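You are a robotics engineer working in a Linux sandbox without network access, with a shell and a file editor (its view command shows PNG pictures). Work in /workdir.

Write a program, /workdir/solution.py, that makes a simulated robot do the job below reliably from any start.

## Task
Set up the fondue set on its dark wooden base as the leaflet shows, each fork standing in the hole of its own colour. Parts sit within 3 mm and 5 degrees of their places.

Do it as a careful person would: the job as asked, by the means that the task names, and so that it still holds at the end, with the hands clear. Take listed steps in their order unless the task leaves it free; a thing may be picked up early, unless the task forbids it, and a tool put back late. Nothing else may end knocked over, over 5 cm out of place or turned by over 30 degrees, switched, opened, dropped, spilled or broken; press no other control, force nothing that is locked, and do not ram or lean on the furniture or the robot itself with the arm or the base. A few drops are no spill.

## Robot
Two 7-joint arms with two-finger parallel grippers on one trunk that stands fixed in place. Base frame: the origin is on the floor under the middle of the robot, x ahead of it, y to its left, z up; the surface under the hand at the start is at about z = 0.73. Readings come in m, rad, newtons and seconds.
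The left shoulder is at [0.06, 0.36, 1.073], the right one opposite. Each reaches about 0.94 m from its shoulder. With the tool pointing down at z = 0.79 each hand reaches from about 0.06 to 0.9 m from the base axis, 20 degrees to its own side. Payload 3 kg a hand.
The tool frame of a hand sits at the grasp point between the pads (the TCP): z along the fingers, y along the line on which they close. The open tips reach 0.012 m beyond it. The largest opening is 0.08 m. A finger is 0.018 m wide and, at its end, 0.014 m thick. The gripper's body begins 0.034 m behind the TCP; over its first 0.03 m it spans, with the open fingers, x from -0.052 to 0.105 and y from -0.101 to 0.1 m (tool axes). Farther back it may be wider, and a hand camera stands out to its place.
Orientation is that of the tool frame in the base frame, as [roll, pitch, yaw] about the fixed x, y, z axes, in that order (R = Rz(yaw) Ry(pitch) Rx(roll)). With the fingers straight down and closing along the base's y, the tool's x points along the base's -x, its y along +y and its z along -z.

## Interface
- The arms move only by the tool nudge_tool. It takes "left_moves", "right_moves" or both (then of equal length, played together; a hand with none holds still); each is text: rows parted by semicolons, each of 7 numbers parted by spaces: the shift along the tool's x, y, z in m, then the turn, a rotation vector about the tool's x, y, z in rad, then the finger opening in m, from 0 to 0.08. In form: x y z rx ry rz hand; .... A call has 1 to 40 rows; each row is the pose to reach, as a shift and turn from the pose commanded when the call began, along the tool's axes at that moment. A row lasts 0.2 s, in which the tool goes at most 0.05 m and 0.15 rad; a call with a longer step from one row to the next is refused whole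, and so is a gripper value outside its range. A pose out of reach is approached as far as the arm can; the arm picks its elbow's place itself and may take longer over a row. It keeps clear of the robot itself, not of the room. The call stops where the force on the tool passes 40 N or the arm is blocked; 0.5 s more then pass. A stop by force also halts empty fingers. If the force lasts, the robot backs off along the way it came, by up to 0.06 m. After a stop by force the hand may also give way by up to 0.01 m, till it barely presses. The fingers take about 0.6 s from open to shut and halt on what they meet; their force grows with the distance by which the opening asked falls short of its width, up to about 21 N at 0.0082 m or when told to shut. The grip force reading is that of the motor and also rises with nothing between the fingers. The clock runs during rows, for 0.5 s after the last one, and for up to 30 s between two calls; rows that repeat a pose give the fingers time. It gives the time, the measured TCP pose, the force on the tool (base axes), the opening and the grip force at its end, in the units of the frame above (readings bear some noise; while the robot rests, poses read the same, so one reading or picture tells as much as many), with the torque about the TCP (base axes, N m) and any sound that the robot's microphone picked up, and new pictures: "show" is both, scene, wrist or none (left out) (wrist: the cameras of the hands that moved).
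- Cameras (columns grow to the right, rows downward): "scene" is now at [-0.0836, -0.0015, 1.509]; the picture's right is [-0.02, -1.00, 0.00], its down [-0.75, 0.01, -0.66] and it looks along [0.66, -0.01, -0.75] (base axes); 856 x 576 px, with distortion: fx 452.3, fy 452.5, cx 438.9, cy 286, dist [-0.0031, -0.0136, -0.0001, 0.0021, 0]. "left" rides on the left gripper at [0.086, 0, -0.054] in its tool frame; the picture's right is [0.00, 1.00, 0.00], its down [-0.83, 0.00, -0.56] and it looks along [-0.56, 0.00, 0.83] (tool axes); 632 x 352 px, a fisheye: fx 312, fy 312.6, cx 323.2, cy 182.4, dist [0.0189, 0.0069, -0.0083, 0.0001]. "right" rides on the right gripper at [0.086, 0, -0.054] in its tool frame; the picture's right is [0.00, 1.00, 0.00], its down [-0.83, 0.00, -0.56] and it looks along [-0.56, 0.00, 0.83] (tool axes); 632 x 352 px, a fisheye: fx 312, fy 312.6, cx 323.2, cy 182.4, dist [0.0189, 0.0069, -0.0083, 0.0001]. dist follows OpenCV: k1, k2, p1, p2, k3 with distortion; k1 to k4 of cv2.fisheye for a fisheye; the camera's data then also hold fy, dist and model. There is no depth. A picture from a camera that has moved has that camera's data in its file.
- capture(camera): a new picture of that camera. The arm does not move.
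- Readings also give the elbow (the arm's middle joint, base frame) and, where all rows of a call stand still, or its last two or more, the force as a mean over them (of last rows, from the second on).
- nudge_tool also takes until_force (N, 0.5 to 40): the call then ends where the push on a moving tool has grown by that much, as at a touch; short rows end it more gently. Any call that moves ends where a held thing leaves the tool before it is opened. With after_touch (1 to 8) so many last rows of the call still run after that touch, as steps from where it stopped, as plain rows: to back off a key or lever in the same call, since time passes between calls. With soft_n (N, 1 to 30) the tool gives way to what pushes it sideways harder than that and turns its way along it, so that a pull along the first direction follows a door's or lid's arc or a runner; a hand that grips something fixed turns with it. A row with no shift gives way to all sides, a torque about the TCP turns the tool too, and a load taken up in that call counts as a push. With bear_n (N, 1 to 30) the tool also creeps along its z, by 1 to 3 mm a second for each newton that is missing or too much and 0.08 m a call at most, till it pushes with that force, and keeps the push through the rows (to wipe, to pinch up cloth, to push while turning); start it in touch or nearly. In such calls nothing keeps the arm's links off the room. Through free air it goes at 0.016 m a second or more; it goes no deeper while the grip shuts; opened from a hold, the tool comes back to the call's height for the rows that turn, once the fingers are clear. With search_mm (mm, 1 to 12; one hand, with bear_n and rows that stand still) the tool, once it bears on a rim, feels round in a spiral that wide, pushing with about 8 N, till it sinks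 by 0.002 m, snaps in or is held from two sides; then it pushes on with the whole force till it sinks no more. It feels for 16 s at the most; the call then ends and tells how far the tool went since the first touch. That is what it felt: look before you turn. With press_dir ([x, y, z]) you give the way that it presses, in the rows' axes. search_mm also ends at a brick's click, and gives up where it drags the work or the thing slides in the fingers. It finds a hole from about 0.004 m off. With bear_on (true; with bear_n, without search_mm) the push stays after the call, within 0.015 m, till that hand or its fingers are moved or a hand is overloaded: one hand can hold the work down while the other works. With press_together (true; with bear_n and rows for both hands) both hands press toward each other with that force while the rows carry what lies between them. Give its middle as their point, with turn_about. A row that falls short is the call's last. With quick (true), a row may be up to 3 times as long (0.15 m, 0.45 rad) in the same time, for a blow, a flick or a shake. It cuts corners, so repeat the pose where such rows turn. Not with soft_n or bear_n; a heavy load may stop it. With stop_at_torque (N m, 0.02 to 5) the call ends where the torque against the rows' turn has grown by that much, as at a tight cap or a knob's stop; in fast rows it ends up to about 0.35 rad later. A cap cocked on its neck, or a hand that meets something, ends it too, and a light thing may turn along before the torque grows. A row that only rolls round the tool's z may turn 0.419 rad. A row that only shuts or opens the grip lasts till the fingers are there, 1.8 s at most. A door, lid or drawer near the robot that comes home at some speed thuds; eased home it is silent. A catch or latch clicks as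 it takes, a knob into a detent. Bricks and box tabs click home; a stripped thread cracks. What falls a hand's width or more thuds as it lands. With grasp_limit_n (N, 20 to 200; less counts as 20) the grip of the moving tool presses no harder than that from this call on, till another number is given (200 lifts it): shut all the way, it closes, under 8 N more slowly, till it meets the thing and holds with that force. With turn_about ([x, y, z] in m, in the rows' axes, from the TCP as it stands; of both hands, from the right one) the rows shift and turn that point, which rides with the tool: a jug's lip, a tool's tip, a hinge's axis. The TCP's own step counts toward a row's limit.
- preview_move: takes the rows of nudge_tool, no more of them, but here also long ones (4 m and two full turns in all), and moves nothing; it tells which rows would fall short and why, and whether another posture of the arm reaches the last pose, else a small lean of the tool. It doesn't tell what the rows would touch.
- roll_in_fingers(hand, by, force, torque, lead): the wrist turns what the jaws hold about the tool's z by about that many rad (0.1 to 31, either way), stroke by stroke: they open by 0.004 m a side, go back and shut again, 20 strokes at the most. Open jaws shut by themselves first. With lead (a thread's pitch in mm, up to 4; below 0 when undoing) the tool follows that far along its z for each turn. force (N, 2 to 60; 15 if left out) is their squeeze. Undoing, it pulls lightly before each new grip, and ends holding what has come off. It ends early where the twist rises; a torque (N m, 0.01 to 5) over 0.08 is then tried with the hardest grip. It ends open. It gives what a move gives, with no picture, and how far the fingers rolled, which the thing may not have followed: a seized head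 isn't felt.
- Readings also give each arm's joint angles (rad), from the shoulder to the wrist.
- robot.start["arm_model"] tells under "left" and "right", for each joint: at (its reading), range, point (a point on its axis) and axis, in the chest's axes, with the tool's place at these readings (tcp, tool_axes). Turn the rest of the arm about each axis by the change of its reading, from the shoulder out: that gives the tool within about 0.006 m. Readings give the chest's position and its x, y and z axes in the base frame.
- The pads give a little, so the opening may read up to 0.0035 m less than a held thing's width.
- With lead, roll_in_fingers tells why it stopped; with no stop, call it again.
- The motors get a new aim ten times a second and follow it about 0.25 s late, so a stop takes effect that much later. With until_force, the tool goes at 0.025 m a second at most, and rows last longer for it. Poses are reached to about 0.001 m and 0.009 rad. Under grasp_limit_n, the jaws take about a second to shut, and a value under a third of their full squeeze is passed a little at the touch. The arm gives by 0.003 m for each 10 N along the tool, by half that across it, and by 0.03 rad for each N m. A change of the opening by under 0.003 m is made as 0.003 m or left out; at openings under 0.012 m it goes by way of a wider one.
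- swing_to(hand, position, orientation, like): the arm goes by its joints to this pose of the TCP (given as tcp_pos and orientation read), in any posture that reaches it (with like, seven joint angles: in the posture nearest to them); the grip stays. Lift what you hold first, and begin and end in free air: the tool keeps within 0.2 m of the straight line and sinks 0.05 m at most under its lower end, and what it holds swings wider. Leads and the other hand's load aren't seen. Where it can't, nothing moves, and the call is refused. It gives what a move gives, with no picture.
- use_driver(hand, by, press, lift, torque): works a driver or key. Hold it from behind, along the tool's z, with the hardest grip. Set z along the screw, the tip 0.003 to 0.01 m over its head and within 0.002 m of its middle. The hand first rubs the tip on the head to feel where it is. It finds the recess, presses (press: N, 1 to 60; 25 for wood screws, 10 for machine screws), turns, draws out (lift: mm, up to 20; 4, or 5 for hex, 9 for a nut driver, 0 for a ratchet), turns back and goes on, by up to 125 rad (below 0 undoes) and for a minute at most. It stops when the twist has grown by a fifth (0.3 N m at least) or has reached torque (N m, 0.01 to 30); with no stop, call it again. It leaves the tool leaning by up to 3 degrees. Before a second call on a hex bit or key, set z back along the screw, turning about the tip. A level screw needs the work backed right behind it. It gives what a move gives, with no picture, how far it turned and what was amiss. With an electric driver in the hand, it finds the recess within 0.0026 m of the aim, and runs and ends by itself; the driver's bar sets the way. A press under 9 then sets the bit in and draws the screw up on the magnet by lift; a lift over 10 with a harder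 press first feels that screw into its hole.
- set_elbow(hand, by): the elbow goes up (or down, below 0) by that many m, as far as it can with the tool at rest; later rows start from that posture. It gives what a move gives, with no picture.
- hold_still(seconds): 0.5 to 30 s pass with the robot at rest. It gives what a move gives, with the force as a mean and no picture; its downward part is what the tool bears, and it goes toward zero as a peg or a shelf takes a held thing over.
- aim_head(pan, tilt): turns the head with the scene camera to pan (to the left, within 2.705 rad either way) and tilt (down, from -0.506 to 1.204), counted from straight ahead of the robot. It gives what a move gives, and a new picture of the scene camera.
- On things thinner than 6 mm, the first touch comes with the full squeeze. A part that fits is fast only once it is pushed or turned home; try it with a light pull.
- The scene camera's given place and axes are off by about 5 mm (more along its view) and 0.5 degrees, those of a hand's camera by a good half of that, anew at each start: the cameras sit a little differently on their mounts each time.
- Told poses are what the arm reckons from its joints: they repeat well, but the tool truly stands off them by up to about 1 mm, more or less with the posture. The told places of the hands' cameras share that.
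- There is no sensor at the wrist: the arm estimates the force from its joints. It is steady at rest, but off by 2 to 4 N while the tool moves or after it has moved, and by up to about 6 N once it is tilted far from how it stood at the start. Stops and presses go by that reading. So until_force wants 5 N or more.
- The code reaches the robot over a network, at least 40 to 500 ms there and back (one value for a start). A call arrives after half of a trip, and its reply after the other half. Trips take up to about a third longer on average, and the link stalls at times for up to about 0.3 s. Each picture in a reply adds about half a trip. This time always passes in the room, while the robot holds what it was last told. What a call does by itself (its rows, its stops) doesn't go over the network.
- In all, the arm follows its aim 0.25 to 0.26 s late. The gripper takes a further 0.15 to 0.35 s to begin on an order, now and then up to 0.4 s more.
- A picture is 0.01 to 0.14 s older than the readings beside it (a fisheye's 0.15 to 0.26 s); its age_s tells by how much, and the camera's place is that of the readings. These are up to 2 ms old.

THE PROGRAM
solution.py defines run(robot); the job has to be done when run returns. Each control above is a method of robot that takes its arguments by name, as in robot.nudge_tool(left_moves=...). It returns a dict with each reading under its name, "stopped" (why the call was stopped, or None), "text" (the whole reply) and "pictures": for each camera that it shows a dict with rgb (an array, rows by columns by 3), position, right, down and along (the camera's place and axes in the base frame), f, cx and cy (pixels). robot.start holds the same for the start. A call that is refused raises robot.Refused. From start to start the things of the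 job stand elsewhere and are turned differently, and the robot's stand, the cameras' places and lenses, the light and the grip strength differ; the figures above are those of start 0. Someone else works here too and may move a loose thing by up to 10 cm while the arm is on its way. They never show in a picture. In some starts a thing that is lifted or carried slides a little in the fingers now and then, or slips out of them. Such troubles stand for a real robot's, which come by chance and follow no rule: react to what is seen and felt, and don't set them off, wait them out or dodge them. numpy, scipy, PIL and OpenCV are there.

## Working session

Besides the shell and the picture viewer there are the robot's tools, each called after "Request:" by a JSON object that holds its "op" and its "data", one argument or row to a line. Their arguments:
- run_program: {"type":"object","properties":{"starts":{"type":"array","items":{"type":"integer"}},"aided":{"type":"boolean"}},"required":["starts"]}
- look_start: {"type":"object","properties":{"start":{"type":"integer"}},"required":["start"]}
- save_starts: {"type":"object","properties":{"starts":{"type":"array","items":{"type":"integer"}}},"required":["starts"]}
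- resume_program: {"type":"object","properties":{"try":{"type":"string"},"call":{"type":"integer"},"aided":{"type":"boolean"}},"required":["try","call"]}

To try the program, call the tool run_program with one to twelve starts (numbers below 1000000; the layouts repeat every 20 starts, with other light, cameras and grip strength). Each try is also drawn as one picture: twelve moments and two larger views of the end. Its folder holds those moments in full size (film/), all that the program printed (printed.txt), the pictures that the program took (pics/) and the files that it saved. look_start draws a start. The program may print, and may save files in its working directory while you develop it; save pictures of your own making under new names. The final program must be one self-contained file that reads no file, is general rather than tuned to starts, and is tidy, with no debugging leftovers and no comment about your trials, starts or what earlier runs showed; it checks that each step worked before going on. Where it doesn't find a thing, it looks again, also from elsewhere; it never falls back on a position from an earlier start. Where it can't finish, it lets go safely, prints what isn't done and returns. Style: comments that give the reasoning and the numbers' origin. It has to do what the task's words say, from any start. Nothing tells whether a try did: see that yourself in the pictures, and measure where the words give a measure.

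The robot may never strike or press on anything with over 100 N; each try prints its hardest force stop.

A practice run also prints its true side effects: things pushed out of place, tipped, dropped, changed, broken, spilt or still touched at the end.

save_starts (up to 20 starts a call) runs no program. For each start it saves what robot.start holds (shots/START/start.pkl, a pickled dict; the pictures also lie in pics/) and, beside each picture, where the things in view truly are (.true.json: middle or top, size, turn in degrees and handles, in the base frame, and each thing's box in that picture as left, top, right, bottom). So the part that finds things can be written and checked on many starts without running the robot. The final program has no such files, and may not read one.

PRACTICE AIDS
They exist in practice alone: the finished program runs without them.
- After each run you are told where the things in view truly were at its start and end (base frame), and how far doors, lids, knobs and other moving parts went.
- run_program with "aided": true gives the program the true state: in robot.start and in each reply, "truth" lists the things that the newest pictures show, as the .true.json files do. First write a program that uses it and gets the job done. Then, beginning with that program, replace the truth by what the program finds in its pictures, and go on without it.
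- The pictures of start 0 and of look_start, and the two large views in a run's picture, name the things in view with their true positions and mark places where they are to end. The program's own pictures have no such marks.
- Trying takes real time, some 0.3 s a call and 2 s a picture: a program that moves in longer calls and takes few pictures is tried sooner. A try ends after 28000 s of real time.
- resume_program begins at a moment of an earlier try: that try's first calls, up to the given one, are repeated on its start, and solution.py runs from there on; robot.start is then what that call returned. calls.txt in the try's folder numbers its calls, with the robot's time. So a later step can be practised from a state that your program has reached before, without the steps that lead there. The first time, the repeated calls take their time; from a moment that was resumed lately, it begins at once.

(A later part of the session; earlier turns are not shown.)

Request:
{"op": "run_program", "data": {
  "starts": [500,501,502,503,505,506,507,509,511,512,515,516],
  "aided": true
}}

```text
start 500: the program ran to its end; ended at 740 s after 213 calls; force stops 0; side effects: none; picture: runs/041_start500/film.png
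truly, at the start (base frame, m): burner cup middle [0.447, 0.09, 0.754], turned -26.0 degrees; burner crown middle [0.525, -0.07, 0.751], turned 90.0 degrees; stand leg middle [0.515, -0.15, 0.786], turned 90.0 degrees; stand leg middle [0.515, -0.195, 0.786], turned 90.0 degrees; stand leg middle [0.515, -0.24, 0.786], turned 90.0 degrees; pot ring middle [0.695, -0.43, 0.751], turned 90.0 degrees; cheese pot middle [0.647, 0.211, 0.779], turned -169.0 degrees; splash collar middle [0.537, -0.35, 0.751], turned 90.0 degrees; fondue fork middle [0.525, 0.253, 0.836], turned 90.0 degrees; fondue fork middle [0.525, 0.127, 0.836], turned 90.0 degrees; fondue fork middle [0.525, 0.295, 0.836], turned 90.0 degrees; fondue fork middle [0.525, 0.085, 0.836], turned 90.0 degrees; fondue fork middle [0.525, 0.211, 0.836], turned 90.0 degrees; fondue fork middle [0.525, 0.169, 0.836], turned 90.0 degrees; peg middle [0.355, 0.255, 0.738], turned -175.0 degrees; peg middle [0.36, 0.2, 0.738], turned 174.0 degrees
truly, at the end (base frame, m): burner cup middle [0.676, -0.1, 0.767], turned -50.0 degrees; burner crown middle [0.677, -0.099, 0.79], turned 90.0 degrees; stand leg middle [0.706, -0.151, 0.794], turned 91.0 degrees; stand leg middle [0.618, -0.1, 0.794], turned 98.0 degrees; pot ring middle [0.676, -0.101, 0.833], turned -150.0 degrees; cheese pot middle [0.677, -0.101, 0.871], turned -90.0 degrees; splash collar middle [0.677, -0.101, 0.915], turned 90.0 degrees; fondue fork middle [0.727, -0.226, 0.846], turned 90.0 degrees; fondue fork middle [0.677, -0.227, 0.846], turned 90.0 degrees; fondue fork middle [0.627, -0.227, 0.846], turned -90.0 degrees; fondue fork middle [0.727, 0.028, 0.846], turned 90.0 degrees; fondue fork middle [0.677, 0.027, 0.846], turned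 90.0 degrees; fondue fork middle [0.627, 0.027, 0.846], turned 90.0 degrees; teal t-shirt middle [0.418, 0.578, 0.752], its own corners (two of the hem, then the upper outer ends) [[0.376, 0.598, 0.731], [0.411, 0.564, 0.752], [0.334, 0.645, 0.733], [0.386, 0.504, 0.731]], the middle of its top edge [0.517, 0.656, 0.734], 24% lying open
 TROUBLES #103 the fingers met something on the way to the pot misfits cu0.5 cr0.4 le0.1 le0.2 le0.2 ri0.4 po0.4 co0.3 fo0.5 fo0.5 fo0.1 fo0.4 fo0.3 fo0.2 []

start 501: the program ran to its end; ended at 688 s after 214 calls; force stops 0; side effects: none; picture: runs/041_start501/film.png
truly, at the start (base frame, m): burner cup middle [0.485, 0.174, 0.753], turned -177.0 degrees; burner crown middle [0.558, -0.161, 0.751], turned 37.0 degrees; stand leg middle [0.565, -0.25, 0.786], turned 90.0 degrees; stand leg middle [0.565, -0.295, 0.786], turned 90.0 degrees; stand leg middle [0.565, -0.34, 0.786], turned 90.0 degrees; pot ring middle [0.745, -0.53, 0.751], turned 90.0 degrees; cheese pot middle [0.785, 0.111, 0.779], turned 134.0 degrees; splash collar middle [0.587, -0.45, 0.751], turned 90.0 degrees; fondue fork middle [0.575, 0.153, 0.836], turned 90.0 degrees; fondue fork middle [0.575, 0.027, 0.836], turned 90.0 degrees; fondue fork middle [0.575, 0.195, 0.836], turned 90.0 degrees; fondue fork middle [0.575, -0.015, 0.836], turned 90.0 degrees; fondue fork middle [0.575, 0.111, 0.836], turned 90.0 degrees; fondue fork middle [0.575, 0.069, 0.836], turned 90.0 degrees; fondue leaflet middle [0.4, -0.4, 0.863], turned 90.0 degrees; peg middle [0.405, 0.155, 0.738], turned -175.0 degrees
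truly, at the end (base frame, m): burner cup middle [0.728, -0.2, 0.767], turned 168.0 degrees; burner crown middle [0.728, -0.2, 0.79], turned 1.0 degrees; stand leg middle [0.757, -0.149, 0.794], turned 129.0 degrees; stand leg middle [0.756, -0.251, 0.794], turned 91.0 degrees; stand leg middle [0.668, -0.2, 0.794], turned 96.0 degrees; pot ring middle [0.727, -0.201, 0.833], turned -150.0 degrees; cheese pot middle [0.727, -0.2, 0.871], turned 90.0 degrees; splash collar middle [0.726, -0.2, 0.915], turned 90.0 degrees; fondue fork middle [0.777, -0.327, 0.846], turned 90.0 degrees; fondue fork middle [0.727, -0.327, 0.846], turned 90.0 degrees; fondue fork middle [0.677, -0.327, 0.846], turned 90.0 degrees; fondue fork middle [0.777, -0.073, 0.846], turned 90.0 degrees; fondue fork middle [0.727, -0.073, 0.846], turned 90.0 degrees; fondue fork middle [0.677, -0.073, 0.846], turned 90.0 degrees; fondue leaflet middle [0.4, -0.4, 0.863], turned 90.0 degrees; teal t-shirt middle [0.468, 0.478, 0.752], its own corners (two of the hem, then the upper outer ends) [[0.426, 0.498, 0.731], [0.461, 0.464, 0.752], [0.384, 0.545, 0.733], [0.436, 0.404, 0.731]], the middle of its top edge [0.568, 0.556, 0.734], 24% lying open
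 TROUBLES #165 SLIP misfits cu0.3 cr0.2 le0.2 le0.3 le0.1 ri0.2 po0.3 co0.3 fo0.3 fo0.3 fo0.5 fo0.3 fo0.1 fo0.3 []

start 502: the program ran to its end; ended at 835 s after 220 calls; force stops 0; side effects: none; picture: runs/041_start502/film.png
truly, at the start (base frame, m): burner cup middle [0.517, 0.054, 0.757], turned -14.0 degrees; burner crown middle [0.493, -0.062, 0.747], turned -62.0 degrees; stand leg middle [0.565, -0.2, 0.786], turned 90.0 degrees; stand leg middle [0.565, -0.245, 0.786], turned 90.0 degrees; stand leg middle [0.565, -0.29, 0.786], turned 90.0 degrees; pot ring middle [0.745, -0.48, 0.751], turned 90.0 degrees; cheese pot middle [0.737, 0.11, 0.779], turned 102.0 degrees; splash collar middle [0.587, -0.4, 0.751], turned 90.0 degrees; fondue fork middle [0.575, 0.203, 0.836], turned 90.0 degrees; fondue fork middle [0.575, 0.077, 0.836], turned 90.0 degrees; fondue fork middle [0.575, 0.245, 0.836], turned 90.0 degrees; fondue fork middle [0.575, 0.035, 0.836], turned 90.0 degrees; fondue fork middle [0.575, 0.161, 0.836], turned 90.0 degrees; fondue fork middle [0.575, 0.119, 0.836], turned 90.0 degrees; fondue leaflet middle [0.398, -0.364, 0.863], turned 90.0 degrees; fondue parts board middle [0.665, -0.15, 0.749], turned 90.0 degrees
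truly, at the end (base frame, m): burner cup middle [0.727, -0.149, 0.767], turned -14.0 degrees; burner crown middle [0.727, -0.15, 0.79], turned -59.0 degrees; stand leg middle [0.757, -0.099, 0.794], turned 151.0 degrees; stand leg middle [0.756, -0.201, 0.794], turned 90.0 degrees; stand leg middle [0.668, -0.15, 0.794], turned 97.0 degrees; pot ring middle [0.727, -0.149, 0.833], turned -150.0 degrees; cheese pot middle [0.727, -0.148, 0.871], turned 90.0 degrees; splash collar middle [0.727, -0.149, 0.915], turned 139.0 degrees; fondue fork middle [0.777, -0.276, 0.846], turned 90.0 degrees; fondue fork middle [0.727, -0.276, 0.846], turned 90.0 degrees; fondue fork middle [0.677, -0.277, 0.846], turned 90.0 degrees; fondue fork middle [0.777, -0.022, 0.846], turned 90.0 degrees; fondue fork middle [0.727, -0.022, 0.846], turned 90.0 degrees; fondue fork middle [0.677, -0.023, 0.846], turned 90.0 degrees; teal t-shirt middle [0.468, 0.528, 0.752], its own corners (two of the hem, then the upper outer ends) [[0.426, 0.548, 0.731], [0.461, 0.514, 0.752], [0.384, 0.595, 0.733], [0.436, 0.454, 0.731]], the middle of its top edge [0.567, 0.606, 0.734], 24% lying open; fondue leaflet middle [0.398, -0.364, 0.863], turned 90.0 degrees
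 TROUBLES #34 SLIP, #127 SLIP misfits cu0.2 cr0.3 le0.2 le0.3 le0.2 ri0.2 po0.4 co0.3 fo0.6 fo0.5 fo0.1 fo0.2 fo0.3 fo0.1 []

start 503: the program ran to its end; ended at 650 s after 192 calls; force stops 0; side effects: none; picture: runs/041_start503/film.png
truly, at the start (base frame, m): burner cup middle [0.463, 0.13, 0.757], turned -61.0 degrees; burner crown middle [0.551, -0.088, 0.751], turned -102.0 degrees; stand leg middle [0.515, -0.2, 0.786], turned 90.0 degrees; stand leg middle [0.515, -0.245, 0.786], turned 90.0 degrees; stand leg middle [0.515, -0.29, 0.786], turned 90.0 degrees; pot ring middle [0.695, -0.48, 0.751], turned 90.0 degrees; cheese pot middle [0.656, 0.201, 0.779], turned -174.0 degrees; splash collar middle [0.537, -0.4, 0.751], turned 90.0 degrees; fondue fork middle [0.525, 0.203, 0.836], turned 90.0 degrees; fondue fork middle [0.525, 0.077, 0.836], turned 90.0 degrees; fondue fork middle [0.525, 0.245, 0.836], turned 90.0 degrees; fondue fork middle [0.525, 0.035, 0.836], turned 90.0 degrees; fondue fork middle [0.525, 0.161, 0.836], turned 90.0 degrees; fondue fork middle [0.525, 0.119, 0.836], turned 90.0 degrees; peg middle [0.355, 0.205, 0.738], turned -175.0 degrees; peg middle [0.36, 0.15, 0.738], turned 174.0 degrees
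truly, at the end (base frame, m): burner cup middle [0.677, -0.149, 0.767], turned -90.0 degrees; burner crown middle [0.677, -0.15, 0.79], turned -30.0 degrees; stand leg middle [0.706, -0.201, 0.794], turned 91.0 degrees; stand leg middle [0.618, -0.149, 0.794], turned 91.0 degrees; pot ring middle [0.677, -0.149, 0.833], turned -150.0 degrees; cheese pot middle [0.677, -0.149, 0.871], turned -90.0 degrees; splash collar middle [0.677, -0.15, 0.915], turned 82.0 degrees; fondue fork middle [0.727, -0.277, 0.846], turned 90.0 degrees; fondue fork middle [0.677, -0.276, 0.846], turned 90.0 degrees; fondue fork middle [0.627, -0.277, 0.846], turned 90.0 degrees; fondue fork middle [0.727, -0.022, 0.846], turned 90.0 degrees; fondue fork middle [0.677, -0.022, 0.846], turned 90.0 degrees; fondue fork middle [0.627, -0.022, 0.846], turned 90.0 degrees; teal t-shirt middle [0.418, 0.528, 0.752], its own corners (two of the hem, then the upper outer ends) [[0.376, 0.548, 0.731], [0.411, 0.514, 0.752], [0.334, 0.595, 0.733], [0.386, 0.454, 0.731]], the middle of its top edge [0.517, 0.606, 0.734], 24% lying open; fondue leaflet middle [0.344, -0.413, 0.863], turned 90.0 degrees
 TROUBLES  misfits cu0.2 cr0.3 le0.1 le0.2 le0.1 ri0.2 po0.2 co0.1 fo0.6 fo0.8 fo0.7 fo0.2 fo0.3 fo0.1 []

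start 505: the program ran to its end; ended at 648 s after 198 calls; force stops 0; side effects: none; picture: runs/041_start505/film.png
truly, at the start (base frame, m): burner cup middle [0.461, 0.082, 0.757], turned -78.0 degrees; burner crown middle [0.528, -0.088, 0.751], turned 3.0 degrees; stand leg middle [0.515, -0.15, 0.786], turned 90.0 degrees; stand leg middle [0.515, -0.195, 0.786], turned 90.0 degrees; stand leg middle [0.515, -0.24, 0.786], turned 90.0 degrees; pot ring middle [0.695, -0.43, 0.751], turned 90.0 degrees; cheese pot middle [0.716, 0.18, 0.779], turned 14.0 degrees; splash collar middle [0.537, -0.35, 0.751], turned 90.0 degrees; fondue fork middle [0.525, 0.253, 0.836], turned 90.0 degrees; fondue fork middle [0.525, 0.127, 0.836], turned 90.0 degrees; fondue fork middle [0.525, 0.295, 0.836], turned 90.0 degrees; fondue fork middle [0.525, 0.085, 0.836], turned 90.0 degrees; fondue fork middle [0.525, 0.211, 0.836], turned 90.0 degrees; fondue fork middle [0.525, 0.169, 0.836], turned 90.0 degrees; fondue base middle [0.677, -0.1, 0.761], turned 90.0 degrees; fondue parts board middle [0.615, -0.1, 0.749], turned 90.0 degrees
truly, at the end (base frame, m): burner cup middle [0.677, -0.1, 0.767], turned -107.0 degrees; burner crown middle [0.676, -0.099, 0.79], turned 1.0 degrees; stand leg middle [0.706, -0.151, 0.794], turned 91.0 degrees; stand leg middle [0.618, -0.1, 0.794], turned 100.0 degrees; pot ring middle [0.676, -0.101, 0.833], turned -150.0 degrees; cheese pot middle [0.676, -0.1, 0.871], turned -90.0 degrees; splash collar middle [0.676, -0.101, 0.915], turned 106.0 degrees; fondue fork middle [0.727, -0.227, 0.846], turned 90.0 degrees; fondue fork middle [0.677, -0.227, 0.846], turned 90.0 degrees; fondue fork middle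 [0.627, -0.227, 0.846], turned -90.0 degrees; fondue fork middle [0.727, 0.027, 0.846], turned 90.0 degrees; fondue fork middle [0.677, 0.027, 0.846], turned 90.0 degrees; fondue fork middle [0.627, 0.027, 0.846], turned 90.0 degrees; teal t-shirt middle [0.418, 0.578, 0.752], its own corners (two of the hem, then the upper outer ends) [[0.376, 0.598, 0.731], [0.411, 0.564, 0.752], [0.334, 0.645, 0.733], [0.386, 0.504, 0.731]], the middle of its top edge [0.517, 0.656, 0.734], 24% lying open; fondue leaflet middle [0.35, -0.3, 0.863], turned 90.0 degrees
 TROUBLES #19 the fingers closed on 0.0 mm, not on the cup misfits cu0.2 cr0.5 le0.2 le0.3 le0.1 ri0.3 po0.4 co0.2 fo0.7 fo0.5 fo0.3 fo0.3 fo0.2 fo0.0 []

start 506: the program ran to its end; ended at 810 s after 258 calls; force stops 0; side effects: none; picture: runs/041_start506/film.png
truly, at the start (base frame, m): burner cup middle [0.474, 0.131, 0.757], turned -103.0 degrees; burner crown middle [0.525, -0.17, 0.751], turned 90.0 degrees; stand leg middle [0.515, -0.25, 0.786], turned 90.0 degrees; stand leg middle [0.515, -0.295, 0.786], turned 90.0 degrees; stand leg middle [0.515, -0.34, 0.786], turned 90.0 degrees; pot ring middle [0.695, -0.53, 0.751], turned 90.0 degrees; cheese pot middle [0.708, 0.087, 0.779], turned 159.0 degrees; splash collar middle [0.537, -0.45, 0.751], turned 90.0 degrees; fondue fork middle [0.525, 0.153, 0.836], turned 90.0 degrees; fondue fork middle [0.525, 0.027, 0.836], turned 90.0 degrees; fondue fork middle [0.525, 0.195, 0.836], turned 90.0 degrees; fondue fork middle [0.525, -0.015, 0.836], turned 90.0 degrees; fondue fork middle [0.525, 0.111, 0.836], turned 90.0 degrees; fondue fork middle [0.525, 0.069, 0.836], turned 90.0 degrees; fondue leaflet middle [0.35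, -0.4, 0.863], turned 90.0 degrees; fondue base middle [0.677, -0.2, 0.761], turned 90.0 degrees
truly, at the end (base frame, m): burner cup middle [0.678, -0.2, 0.767], turned 93.0 degrees; burner crown middle [0.678, -0.199, 0.79], turned 91.0 degrees; stand leg middle [0.706, -0.149, 0.794], turned 79.0 degrees; stand leg middle [0.706, -0.251, 0.794], turned 91.0 degrees; stand leg middle [0.618, -0.2, 0.794], turned 97.0 degrees; pot ring middle [0.677, -0.2, 0.833], turned -150.0 degrees; cheese pot middle [0.677, -0.2, 0.871], turned 90.0 degrees; splash collar middle [0.677, -0.2, 0.915], turned 99.0 degrees; fondue fork middle [0.727, -0.327, 0.846], turned 90.0 degrees; fondue fork middle [0.677, -0.327, 0.846], turned 90.0 degrees; fondue fork middle [0.627, -0.327, 0.846], turned 90.0 degrees; fondue fork middle [0.727, -0.073, 0.846], turned -90.0 degrees; fondue fork middle [0.677, -0.073, 0.846], turned 90.0 degrees; fondue fork middle [0.627, -0.073, 0.846], turned 90.0 degrees; fondue leaflet middle [0.35, -0.4, 0.863], turned 90.0 degrees; teal t-shirt middle [0.418, 0.478, 0.752], its own corners (two of the hem, then the upper outer ends) [[0.376, 0.498, 0.731], [0.411, 0.464, 0.752], [0.334, 0.545, 0.733], [0.386, 0.404, 0.731]], the middle of its top edge [0.518, 0.556, 0.734], 24% lying open
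 TROUBLES #45 the leg has slid too far in the fingers to be ca, #162 SLIP misfits cu0.5 cr0.2 le0.2 le0.3 le0.2 ri0.2 po0.2 co0.4 fo0.5 fo0.1 fo0.2 fo0.1 fo0.1 fo0.2 []

start 507: the program ran to its end; ended at 740 s after 220 calls; force stops 0; side effects: none; picture: runs/041_start507/film.png
truly, at the start (base frame, m): burner cup middle [0.438, -0.082, 0.753], turned 134.0 degrees; burner crown middle [0.552, -0.129, 0.751], turned -163.0 degrees; stand leg middle [0.515, -0.2, 0.786], turned 90.0 degrees; stand leg middle [0.515, -0.245, 0.786], turned 90.0 degrees; stand leg middle [0.515, -0.29, 0.786], turned 90.0 degrees; pot ring middle [0.695, -0.48, 0.751], turned 90.0 degrees; cheese pot middle [0.706, 0.232, 0.779], turned -54.0 degrees; splash collar middle [0.537, -0.4, 0.751], turned 90.0 degrees; fondue fork middle [0.525, 0.203, 0.836], turned 90.0 degrees; fondue fork middle [0.525, 0.077, 0.836], turned 90.0 degrees; fondue fork middle [0.525, 0.245, 0.836], turned 90.0 degrees; fondue fork middle [0.525, 0.035, 0.836], turned 90.0 degrees; fondue fork middle [0.525, 0.161, 0.836], turned 90.0 degrees; fondue fork middle [0.525, 0.119, 0.836], turned 90.0 degrees; fondue leaflet middle [0.35, -0.35, 0.863], turned 90.0 degrees; fondue parts board middle [0.615, -0.15, 0.749], turned 90.0 degrees
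truly, at the end (base frame, m): burner cup middle [0.678, -0.15, 0.767], turned 127.0 degrees; burner crown middle [0.678, -0.15, 0.79], turned 180.0 degrees; stand leg middle [0.706, -0.099, 0.794], turned 68.0 degrees; stand leg middle [0.706, -0.201, 0.794], turned 90.0 degrees; stand leg middle [0.618, -0.15, 0.794], turned 97.0 degrees; pot ring middle [0.677, -0.15, 0.833], turned -150.0 degrees; cheese pot middle [0.677, -0.151, 0.871], turned 90.0 degrees; splash collar middle [0.677, -0.15, 0.915], turned 106.0 degrees; fondue fork middle [0.727, -0.277, 0.846], turned 90.0 degrees; fondue fork middle [0.677, -0.277, 0.846], turned 90.0 degrees; fondue fork middle [0.627, -0.277, 0.846], turned 90.0 degrees; fondue fork middle [0.727, -0.023, 0.846], turned 90.0 degrees; fondue fork middle [0.677, -0.023, 0.846], turned -88.0 degrees; fondue fork middle [0.627, -0.023, 0.846], turned 90.0 degrees; teal t-shirt middle [0.418, 0.528, 0.752], its own corners (two of the hem, then the upper outer ends) [[0.376, 0.548, 0.731], [0.411, 0.514, 0.752], [0.334, 0.595, 0.733], [0.386, 0.454, 0.731]], the middle of its top edge [0.518, 0.606, 0.734], 24% lying open; fondue leaflet middle [0.35, -0.35, 0.863], turned 90.0 degrees
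 TROUBLES #165 SLIP misfits cu0.4 cr0.2 le0.2 le0.3 le0.4 ri0.2 po0.2 co0.2 fo0.2 fo0.5 fo0.1 fo0.3 fo0.4 fo0.2 []

start 509: the program ran to its end; ended at 669 s after 196 calls; force stops 0; side effects: none; picture: runs/041_start509/film.png
truly, at the start (base frame, m): burner cup middle [0.483, -0.076, 0.752], turned -36.0 degrees; burner crown middle [0.575, -0.12, 0.751], turned 90.0 degrees; stand leg middle [0.565, -0.2, 0.786], turned 90.0 degrees; stand leg middle [0.565, -0.245, 0.786], turned 90.0 degrees; stand leg middle [0.565, -0.29, 0.786], turned 90.0 degrees; pot ring middle [0.745, -0.48, 0.751], turned 90.0 degrees; cheese pot middle [0.786, 0.206, 0.779], turned -134.0 degrees; splash collar middle [0.587, -0.4, 0.751], turned 90.0 degrees; fondue fork middle [0.575, 0.203, 0.836], turned 90.0 degrees; fondue fork middle [0.575, 0.077, 0.836], turned 90.0 degrees; fondue fork middle [0.575, 0.245, 0.836], turned 90.0 degrees; fondue fork middle [0.575, 0.035, 0.836], turned 90.0 degrees; fondue fork middle [0.575, 0.161, 0.836], turned 90.0 degrees; fondue fork middle [0.575, 0.119, 0.836], turned 90.0 degrees; fondue leaflet middle [0.4, -0.35, 0.863], turned 90.0 degrees; fondue base middle [0.727, -0.15, 0.761], turned 90.0 degrees
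truly, at the end (base frame, m): burner cup middle [0.727, -0.149, 0.767], turned 2.0 degrees; burner crown middle [0.728, -0.149, 0.79], turned 89.0 degrees; stand leg middle [0.757, -0.099, 0.794], turned 143.0 degrees; stand leg middle [0.756, -0.201, 0.794], turned 99.0 degrees; stand leg middle [0.668, -0.15, 0.794], turned 96.0 degrees; pot ring middle [0.727, -0.15, 0.833], turned -150.0 degrees; cheese pot middle [0.728, -0.151, 0.871], turned -90.0 degrees; splash collar middle [0.728, -0.151, 0.915], turned 115.0 degrees; fondue fork middle [0.777, -0.277, 0.846], turned 90.0 degrees; fondue fork middle [0.727, -0.277, 0.846], turned 90.0 degrees; fondue fork middle [0.677, -0.277, 0.846], turned 90.0 degrees; fondue fork middle [0.777, -0.023, 0.846], turned 90.0 degrees; fondue fork middle [0.727, -0.023, 0.846], turned 90.0 degrees; fondue fork middle [0.677, -0.023, 0.846], turned 91.0 degrees; teal t-shirt middle [0.468, 0.528, 0.752], its own corners (two of the hem, then the upper outer ends) [[0.426, 0.548, 0.731], [0.461, 0.514, 0.752], [0.384, 0.595, 0.733], [0.436, 0.454, 0.731]], the middle of its top edge [0.568, 0.606, 0.734], 24% lying open; fondue leaflet middle [0.4, -0.35, 0.863], turned 90.0 degrees
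 TROUBLES  misfits cu0.5 cr0.4 le0.1 le0.2 le0.1 ri0.3 po0.5 co0.5 fo0.5 fo0.5 fo0.3 fo0.4 fo0.1 fo0.1 []

start 511: the program ran to its end; ended at 1061 s after 287 calls; force stops 0; side effects: none; picture: runs/041_start511/film.png
truly, at the start (base frame, m): burner cup middle [0.447, -0.037, 0.754], turned -92.0 degrees; burner crown middle [0.525, -0.07, 0.751], turned 90.0 degrees; stand leg middle [0.515, -0.15, 0.786], turned 90.0 degrees; stand leg middle [0.515, -0.195, 0.786], turned 90.0 degrees; stand leg middle [0.515, -0.24, 0.786], turned 90.0 degrees; pot ring middle [0.695, -0.43, 0.751], turned 90.0 degrees; cheese pot middle [0.731, 0.224, 0.779], turned -77.0 degrees; splash collar middle [0.537, -0.35, 0.751], turned 90.0 degrees; fondue fork middle [0.525, 0.253, 0.836], turned 90.0 degrees; fondue fork middle [0.525, 0.127, 0.836], turned 90.0 degrees; fondue fork middle [0.525, 0.295, 0.836], turned 90.0 degrees; fondue fork middle [0.525, 0.085, 0.836], turned 90.0 degrees; fondue fork middle [0.525, 0.211, 0.836], turned 90.0 degrees; fondue fork middle [0.525, 0.169, 0.836], turned 90.0 degrees; fondue base middle [0.677, -0.1, 0.761], turned 90.0 degrees; fondue parts board middle [0.615, -0.1, 0.749], turned 90.0 degrees
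truly, at the end (base frame, m): burner cup middle [0.678, -0.1, 0.767], turned 74.0 degrees; burner crown middle [0.678, -0.099, 0.79], turned 92.0 degrees; stand leg middle [0.707, -0.151, 0.794], turned 91.0 degrees; stand leg middle [0.618, -0.1, 0.794], turned 98.0 degrees; pot ring middle [0.677, -0.1, 0.833], turned -150.0 degrees; cheese pot middle [0.676, -0.099, 0.871], turned 90.0 degrees; splash collar middle [0.676, -0.101, 0.915], turned 96.0 degrees; fondue fork middle [0.727, -0.227, 0.846], turned 90.0 degrees; fondue fork middle [0.677, -0.227, 0.846], turned 90.0 degrees; fondue fork middle [0.71, -0.44, 0.745], turned -90.0 degrees; fondue fork middle [0.525, 0.085, 0.836], turned 90.0 degrees; fondue fork middle [0.525, 0.211, 0.836], turned 73.0 degrees; fondue fork middle [0.524, 0.169, 0.836], turned 90.0 degrees; teal t-shirt middle [0.418, 0.578, 0.752], its own corners (two of the hem, then the upper outer ends) [[0.376, 0.598, 0.731], [0.411, 0.564, 0.752], [0.334, 0.645, 0.733], [0.386, 0.504, 0.731]], the middle of its top edge [0.518, 0.656, 0.734], 24% lying open; fondue leaflet middle [0.35, -0.3, 0.863], turned 90.0 degrees
 TROUBLES #98 SLIP, #163 SLIP, #287 the fork did not get to its place misfits cu0.4 cr0.4 le0.2 le0.1 le0.1 ri0.3 po0.2 co0.2 fo0.3 fo0.1 foinf fo70.8 fo80.0 fo58.8 ['Not done: the fork did not get to its place. Not in place: fork, fork, fork, fork.\n']

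start 512: the program ran to its end; ended at 614 s after 190 calls; force stops 0; side effects: none; picture: runs/041_start512/film.png
truly, at the start (base frame, m): burner cup middle [0.466, 0.21, 0.757], turned 140.0 degrees; burner crown middle [0.45, 0.106, 0.748], turned -153.0 degrees; stand leg middle [0.515, -0.1, 0.786], turned 90.0 degrees; stand leg middle [0.515, -0.145, 0.786], turned 90.0 degrees; stand leg middle [0.515, -0.19, 0.786], turned 90.0 degrees; pot ring middle [0.695, -0.38, 0.751], turned 90.0 degrees; cheese pot middle [0.669, 0.327, 0.779], turned -20.0 degrees; splash collar middle [0.537, -0.3, 0.751], turned 90.0 degrees; fondue fork middle [0.525, 0.303, 0.836], turned 90.0 degrees; fondue fork middle [0.525, 0.177, 0.836], turned 90.0 degrees; fondue fork middle [0.525, 0.345, 0.836], turned 90.0 degrees; fondue fork middle [0.525, 0.135, 0.836], turned 90.0 degrees; fondue fork middle [0.525, 0.261, 0.836], turned 90.0 degrees; fondue fork middle [0.525, 0.219, 0.836], turned 90.0 degrees; fondue parts board middle [0.615, -0.05, 0.749], turned 90.0 degrees; fondue base middle [0.677, -0.05, 0.761], turned 90.0 degrees
truly, at the end (base frame, m): burner cup middle [0.677, -0.05, 0.767], turned 110.0 degrees; burner crown middle [0.677, -0.049, 0.79], turned -150.0 degrees; stand leg middle [0.706, -0.101, 0.794], turned 91.0 degrees; stand leg middle [0.618, -0.05, 0.794], turned 90.0 degrees; pot ring middle [0.676, -0.049, 0.833], turned -150.0 degrees; cheese pot middle [0.676, -0.051, 0.871], turned -90.0 degrees; splash collar middle [0.677, -0.05, 0.915], turned 103.0 degrees; fondue fork middle [0.727, -0.176, 0.846], turned 90.0 degrees; fondue fork middle [0.677, -0.176, 0.846], turned 90.0 degrees; fondue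 fork middle [0.627, -0.177, 0.846], turned -90.0 degrees; fondue fork middle [0.727, 0.077, 0.846], turned 90.0 degrees; fondue fork middle [0.677, 0.078, 0.846], turned 90.0 degrees; fondue fork middle [0.627, 0.078, 0.846], turned 90.0 degrees; teal t-shirt middle [0.418, 0.628, 0.752], its own corners (two of the hem, then the upper outer ends) [[0.376, 0.648, 0.731], [0.411, 0.614, 0.752], [0.334, 0.695, 0.733], [0.386, 0.554, 0.731]], the middle of its top edge [0.517, 0.706, 0.734], 24% lying open
 TROUBLES  misfits cu0.4 cr0.2 le0.2 le0.2 le0.2 ri0.3 po0.2 co0.4 fo0.5 fo0.4 fo0.3 fo0.1 fo0.3 fo0.2 []

start 515: the program ran to its end; ended at 689 s after 207 calls; force stops 0; side effects: none; picture: runs/041_start515/film.png
truly, at the start (base frame, m): burner cup middle [0.481, 0.031, 0.752], turned -64.0 degrees; burner crown middle [0.594, 0.059, 0.751], turned -144.0 degrees; stand leg middle [0.565, -0.1, 0.786], turned 90.0 degrees; stand leg middle [0.565, -0.145, 0.786], turned 90.0 degrees; stand leg middle [0.565, -0.19, 0.786], turned 90.0 degrees; pot ring middle [0.745, -0.38, 0.751], turned 90.0 degrees; cheese pot middle [0.828, 0.233, 0.778], turned -165.0 degrees; splash collar middle [0.587, -0.3, 0.751], turned 90.0 degrees; fondue fork middle [0.575, 0.303, 0.836], turned 90.0 degrees; fondue fork middle [0.575, 0.177, 0.836], turned 90.0 degrees; fondue fork middle [0.575, 0.345, 0.836], turned 90.0 degrees; fondue fork middle [0.575, 0.135, 0.836], turned 90.0 degrees; fondue fork middle [0.575, 0.261, 0.836], turned 90.0 degrees; fondue fork middle [0.575, 0.219, 0.836], turned 90.0 degrees; peg middle [0.405, 0.305, 0.738], turned -175.0 degrees; peg middle [0.41, 0.25, 0.738], turned 174.0 degrees
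truly, at the end (base frame, m): burner cup middle [0.728, -0.05, 0.767], turned -123.0 degrees; burner crown middle [0.728, -0.05, 0.79], turned -151.0 degrees; stand leg middle [0.757, 0.001, 0.794], turned -165.0 degrees; stand leg middle [0.756, -0.102, 0.794], turned 151.0 degrees; stand leg middle [0.668, -0.05, 0.794], turned 90.0 degrees; pot ring middle [0.727, -0.05, 0.833], turned -150.0 degrees; cheese pot middle [0.726, -0.051, 0.871], turned -90.0 degrees; splash collar middle [0.727, -0.051, 0.915], turned 135.0 degrees; fondue fork middle [0.777, -0.177, 0.846], turned -90.0 degrees; fondue fork middle [0.727, -0.177, 0.846], turned 90.0 degrees; fondue fork middle [0.677, -0.177, 0.846], turned -90.0 degrees; fondue fork middle [0.777, 0.077, 0.846], turned 90.0 degrees; fondue fork middle [0.727, 0.077, 0.846], turned 90.0 degrees; fondue fork middle [0.677, 0.077, 0.846], turned 90.0 degrees; teal t-shirt middle [0.468, 0.628, 0.752], its own corners (two of the hem, then the upper outer ends) [[0.426, 0.648, 0.731], [0.461, 0.614, 0.752], [0.384, 0.695, 0.733], [0.436, 0.554, 0.731]], the middle of its top edge [0.568, 0.706, 0.734], 24% lying open
 TROUBLES  misfits cu0.4 cr0.2 le0.1 le0.3 le0.3 ri0.1 po0.2 co0.8 fo0.5 fo0.0 fo0.1 fo0.1 fo0.1 fo0.2 []

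start 516: the program ran to its end; ended at 944 s after 252 calls; force stops 0; side effects: none; picture: runs/041_start516/film.png
truly, at the start (base frame, m): burner cup middle [0.553, 0.081, 0.756], turned 30.0 degrees; burner crown middle [0.648, 0.016, 0.751], turned 105.0 degrees; stand leg middle [0.615, -0.1, 0.786], turned 90.0 degrees; stand leg middle [0.615, -0.145, 0.786], turned 90.0 degrees; stand leg middle [0.615, -0.19, 0.786], turned 90.0 degrees; pot ring middle [0.795, -0.38, 0.751], turned 90.0 degrees; cheese pot middle [0.82, 0.277, 0.779], turned 87.0 degrees; splash collar middle [0.637, -0.3, 0.751], turned 90.0 degrees; fondue fork middle [0.625, 0.303, 0.836], turned 90.0 degrees; fondue fork middle [0.625, 0.177, 0.836], turned 90.0 degrees; fondue fork middle [0.625, 0.345, 0.836], turned 90.0 degrees; fondue fork middle [0.625, 0.135, 0.836], turned 90.0 degrees; fondue fork middle [0.625, 0.261, 0.836], turned 90.0 degrees; fondue fork middle [0.625, 0.219, 0.836], turned 90.0 degrees; fondue leaflet middle [0.45, -0.25, 0.863], turned 90.0 degrees; peg middle [0.455, 0.305, 0.738], turned -175.0 degrees
truly, at the end (base frame, m): burner cup middle [0.777, -0.05, 0.767], turned -68.0 degrees; burner crown middle [0.777, -0.05, 0.79], turned 30.0 degrees; stand leg middle [0.807, 0.002, 0.794], turned -104.0 degrees; stand leg middle [0.807, -0.101, 0.794], turned -120.0 degrees; stand leg middle [0.718, -0.05, 0.794], turned 90.0 degrees; pot ring middle [0.777, -0.05, 0.833], turned -149.0 degrees; cheese pot middle [0.777, -0.05, 0.871], turned 90.0 degrees; splash collar middle [0.776, -0.05, 0.915], turned 46.0 degrees; fondue fork middle [0.827, -0.177, 0.846], turned 90.0 degrees; fondue fork middle [0.777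, -0.177, 0.846], turned 90.0 degrees; fondue fork middle [0.727, -0.177, 0.846], turned 90.0 degrees; fondue fork middle [0.827, 0.077, 0.846], turned -90.0 degrees; fondue fork middle [0.777, 0.077, 0.846], turned 90.0 degrees; fondue fork middle [0.727, 0.077, 0.846], turned 90.0 degrees; teal t-shirt middle [0.518, 0.628, 0.752], its own corners (two of the hem, then the upper outer ends) [[0.476, 0.648, 0.731], [0.511, 0.614, 0.752], [0.434, 0.695, 0.733], [0.486, 0.554, 0.731]], the middle of its top edge [0.618, 0.706, 0.734], 24% lying open
 TROUBLES #191 the fork has slid too far in the fingers to be c misfits cu0.4 cr0.3 le0.3 le0.3 le0.2 ri0.2 po0.2 co0.7 fo0.5 fo0.3 fo0.2 fo0.2 fo0.3 fo0.1 []
```

```bash
cd /workdir; awk '/#161 /{p=1} p' runs/041_start511/log.txt | grep -v "fit.*base" | cut -c1-210 | sed -n 1,75p
```

```text
   #161 t566 L rows 3 {} -> p [524.6 296.6 913.5] F [-0.6 -0.7  0.9] w 8.0 e29/-1 
   #162 t568 L rows 11 {'show': 'wrist'} -> p [524.1 296.6 978.5] F [-0.3  1.8 -2.2] w 8.0 e19/0 
      fit[129] fork sup 0.92 view 1.00 p [521.9 296.7 804.8] d [-0.1 -0.4  0. ] tilt 0.4 yaw 89.9 held tcp [  0.1  -0.5 174.4] best 0.92 [0. 0. 0.] marks 1.00/48 | vs truth [-1.4  0.5  0.8] tilt 0.0 yaw 90.0
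INSERT fork
   #163 t575 L rows 24 {} -> p [ 506.3 -121.8  984.8] F [-3.3  0.7  0.8] w 0.0 TOUCH e80/-13 clock: 574.6 | left_tcp_pos: [0.5063, -0.1218, 0.9848] | left_orientation: [2.955, -0.202, 0.773] | left_contact_forc
   #164 t576 L rows 3 {} -> p [ 506.4 -122.1  985. ] F [-2.9  0.3  0.3] w 18.0 e79/-13 
   #165 t579 L rows 9 {'show': 'wrist'} -> p [ 505.8 -122.2 1054.6] F [-1.  -0.3 -0.8] w 18.0 e66/-10 
      fit[130] fork sup 0.19 view 1.00 p [ 477.7 -168.4  739.6] d [-8.8 11.8 -0. ] tilt 0.2 yaw 90.0 loose marks 0.38/32 NOSHOW | vs truth [ -48.6 -122.2   91.6] tilt 90.0 yaw -21.0
   find fork True 3s
      fit[131] fork sup 0.95 view 1.00 p [ 492.2 -136.3  744.2] d [-0. -0. -0.] tilt 89.9 yaw 159.0 FOUND marks 1.00/32 | vs truth [ 0.9  0.2 -0.7] tilt 90.0 yaw -21.0
fork: stopped in row 23 (left hand): the held thing left the tool; the commanded pose is now the measured one
CHECK_BOARD 
   #166 t588 L rows 26 {} -> p [ 433.6  500.2 1110.1] F [-1.4 -0.6 -0.3] w 18.0 e51/-4 
   #167 t590 L rows 5 {} -> p [ 419.6  620.3 1120.1] F [-1.8 -1.9  0.8] w 18.0 e25/-1 
   #168 capture {'camera': 'scene'}
REVIEW 
   #169 t596 R rows 19 {'show': 'wrist'} -> p [ 598.  -248.2 1039.8] F [-0.3 -0.5  0.3] w 18.0 e4/0 
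      fit[133] fork sup 0.96 view 0.73 p [ 678.  -227.8  749.2] d [0.7 0.2 0. ] tilt 0.3 yaw 90.1 marks 1.00/38 | vs truth [ 0.4 -0.7  0.2] tilt 0.0 yaw 90.0
      fit[135] fork sup 0.94 view 0.72 p [ 726.  -228.5  749.2] d [-1.3 -0.6 -0. ] tilt 0.3 yaw 90.0 marks 0.94/38 | vs truth [-0.6 -1.4  0.2] tilt 0.0 yaw 90.0
CARRY fork
CONFIRM fork
   #170 t600 R rows 14 {'show': 'wrist'} -> p [399.9 -66.4 979.6] F [-0.2 -0.2  1.6] w 18.0 e47/-3 
      fit[136] fork sup 0.89 view 1.00 p [ 490.5 -136.7  744.3] d [-1.3  0.  -0.5] tilt 90.3 yaw 158.0 loose marks 1.00/32 | vs truth [ 0.8 -0.8 -1.3] tilt 90.0 yaw -21.0
   #171 t606 R rows 20 {} -> p [513.6 -59.1 959.3] F [-1.  -0.4  0.7] w 18.0 e28/-1 
   #172 t609 R rows 14 {'show': 'wrist'} -> p [579.  -54.7 938.3] F [-0.2 -0.9  0.4] w 18.0 e78/-11 
      fit[137] fork sup 0.92 view 1.00 p [ 491.1 -136.1  743. ] d [-0.  0. -0.] tilt 88.8 yaw 158.8 LOCATE True first 0.83 dihedral 57 marks 0.59/32 | vs truth [0.2 0.3 0. ] tilt 90.0 yaw -21.0
   plan fork right score 0.33 merit -0.89 lean 1 LAY o26 grip [  0.   8. 168.] target [-340.   62.    5.]
   #173 t616 R rows 3 {} -> p [579.  -54.7 938.3] F [-0.2 -0.9  0.4] w 26.0 e78/-11 
   #174 t621 R rows 23 {'show': 'wrist'} -> p [551.5  20.6 824.4] F [-0.3  0.2  1.2] w 26.0 e50/-5 
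      fit[138] fork sup 0.85 view 0.51 p [ 491.5 -136.6  742.7] d [ 0.4 -0.5 -0.3] tilt 88.8 yaw 158.8 loose marks 0.94/32 | vs truth [ 0.5 -0.1 -0.3] tilt 90.0 yaw -21.0
   plan fork right score 0.33 merit -0.80 lean 1 LAY o26 grip [  0.   8. 168.] target [-340.   62.    5.]
   GRASP fork right score 0.33 merit -0.80 lean 1 LAY o26 grip [  0.   8. 168.] target [-340.   62.    5.]
   #175 t628 R rows 24 {'until_force': 8} -> p [551.   20.5 751.6] F [ 0.5 -0.3  3.7] w 26.0 e54/-5 
   #176 t629 R rows 1 {} -> p [550.9  20.2 752.2] F [-0.6 -0.3 -0.1] w 26.0 e53/-5 
   #177 t631 R rows 3 {} -> p [549.7  20.6 753.1] F [-3.8  0.1  0.5] w 9.6 e53/-5 
   way_out [0. 0. 3.]
   #178 t635 R rows 11 {'until_force': 20, 'show': 'wrist'} -> p [551.8  19.5 821.5] F [ 0.4  0.4 -0.8] w 2.4 e51/-5 
      fit[139] fork sup 0.52 view 0.49 p [ 550.3 -141.4  768.3] d [ -2.    7.8 -42.4] tilt 74.5 yaw 179.3 held tcp [ -0.4   8.  168.9] best 0.53 [0. 0. 0.] marks 0.82/31 | vs truth [ 1.2 -0.9  1.1] tilt 74.0 ya
   #179 t642 R rows 32 {'show': 'wrist'} -> p [ 783.5 -439.6  771.6] F [-0.9  1.3 -0.2] w 2.4 e5/0 
   #180 t645 R rows 11 {'until_force': 6} -> p [ 783.9 -439.8  748.6] F [0.6 1.1 1.1] w 2.4 TOUCH e5/0 
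   #181 t647 R rows 3 {} -> p [ 783.9 -439.9  748.5] F [0.2 0.3 0. ] w 18.4 e4/0 
   #182 t649 R rows 9 {'show': 'wrist'} -> p [ 783.4 -439.9  818.5] F [ 0.1 -0.2 -0.6] w 18.4 e4/0 
      fit[140] fork sup 0.87 view 0.56 p [ 614.6 -438.8  744.6] d [-0.7  2.2  0.1] tilt 89.7 yaw 89.4 loose marks 0.94/32 | vs truth [-0.4  0.1  0.1] tilt 90.0 yaw 89.0
CHECK_BOARD 
   #183 t654 R rows 21 {} -> p [ 418.9 -619.  1118.4] F [ 1.  -0.4 -0.5] w 18.4 e38/-2 
   #184 capture {'camera': 'scene'}
   => fork off [-211.9  -84.3 -101.1] tilt 89.7 yaw -0.7 misfit 83.16
CARRY fork
CONFIRM fork
   #185 t661 R rows 21 {'show': 'wrist'} -> p [ 659.2 -563.6  850.7] F [ 0.   0.5 -0.1] w 18.4 e16/-1 
      fit[141] fork sup 0.67 view 0.93 p [ 616.5 -437.6  744.9] d [ 1.8  4.3 -1.2] tilt 91.4 yaw 91.3 loose marks 0.69/32 | vs truth [ 1.5  4.7 -2.6] tilt 90.0 yaw 89.0
   #186 t665 R rows 16 {'show': 'wrist'} -> p [ 605.4 -435.8  896.6] F [ 0.1 -0.4  0.3] w 18.4 e45/-3 
      fit[142] fork sup 0.61 view 0.90 p [ 615.9 -438.5  741.6] d [-0. -0. -0.] tilt 89.0 yaw 89.3 LOCATE True first 0.68 dihedral 63 marks 1.00/32 | vs truth [ 0.9  0.4 -1.8] tilt 90.0 yaw 89.0
   plan fork right score 1.00 merit 0.14 lean 1 LAY o18 grip [  0.   8. 188.] target [-340.   62.    5.]
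   #187 t671 R rows 3 {} -> p [ 605.4 -436.   896.6] F [ 0.1 -0.4  0.3] w 18.4 e46/-3 
   #188 t674 R rows 11 {'show': 'wrist'} -> p [ 803.5 -440.5  822.7] F [-0.9  0.6  0.9] w 18.4 e52/-9 
      fit[143] fork sup 0.89 view 0.28 p [ 615.9 -438.5  741.5] d [ 0.  -0.1 -0.1] tilt 89.0 yaw 89.3 loose marks 0.89/26 | vs truth [ 0.9  0.4 -1.9] tilt 90.0 yaw 89.0
   plan fork right score 1.00 merit 0.20 lean 1 LAY o18 grip [  0.   8. 188.] target [-340.   62.    5.]
   GRASP fork right score 1.00 merit 0.20 lean 1 LAY o18 grip [  0.   8. 188.] target [-340.   62.    5.]
   #189 t682 R rows 24 {'until_force': 8} -> p [ 803.  -440.   749.6] F [0.7 0.4 0.6] w 18.4 e52/-9 
   #190 t682 R rows 1 {} -> p [ 803.4 -439.9  751.6] F [-0.3  0.   0. ] w 18.4 e52/-9 
   #191 t684 R rows 3 {} -> p [ 803.3 -439.9  751.6] F [-0.4 -0.1  0.3] w 1.6 e52/-9 
   way_out [0. 0. 3.]
   #192 t688 R rows 11 {'until_force': 20, 'show': 'wrist'} -> p [ 802.7 -440.   819.5] F [-0.6  0.9 -2. ] w 1.6 e53/-9 
      fit[144] fork sup 0.96 view 0.30 p [ 615.5 -438.   811.9] d [-0.1 -0.   3. ] tilt 89.6 yaw 89.1 held tcp [  0.    5.8 187.5] best 1.00 [-0.  0.  0.] marks 0.96/28 | vs truth [ 1.5 -0.3  0.6] tilt 90.0 yaw
   #193 t690 R rows 4 {'show': 'wrist'} -> p [ 802.5 -440.9  770.2] F [-0.9 -0.5  0.7] w 1.6 e50/-8 
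   #194 t693 R rows 11 {'until_force': 6} -> p [ 803.  -440.4  746.5] F [-0.3  0.6  0.8] w 1.6 TOUCH e48/-8 
   #195 t694 R rows 3 {} -> p [ 803.  -440.2  746.5] F [-0.6  0.7  0.9] w 17.6 e48/-8 
   #196 t697 R rows 9 {'show': 'wrist'} -> p [ 802.3 -440.9  816. ] F [ 0.2  0.8 -1.3] w 17.6 e49/-7 
      fit[145] fork sup 0.91 view 0.30 p [ 617.9 -441.   748.1] d [ 0.  -2.2 -0.1] tilt 92.6 yaw 90.3 loose marks 0.88/28 NOSHOW | vs truth [ 3.8 -0.6 -1.3] tilt 90.0 yaw 90.0
   find fork False 2s
CHECK_BOARD 
   #197 t706 R rows 26 {} -> p [ 418.5 -619.6 1118.2] F [ 0.5 -0.5 -0.6] w 17.6 e93/-13 
   #198 swing_to {'hand': 'right', 'position': [0.4185, -0.6196, 1.1182], 'orientation': [3.14, 0.005, 2.539], 'like': [-0.6, -0.4, 0.0, 2.3, 0.0, 1.0, 0.0]}
   #199 capture {'camera': 'scene'}
```

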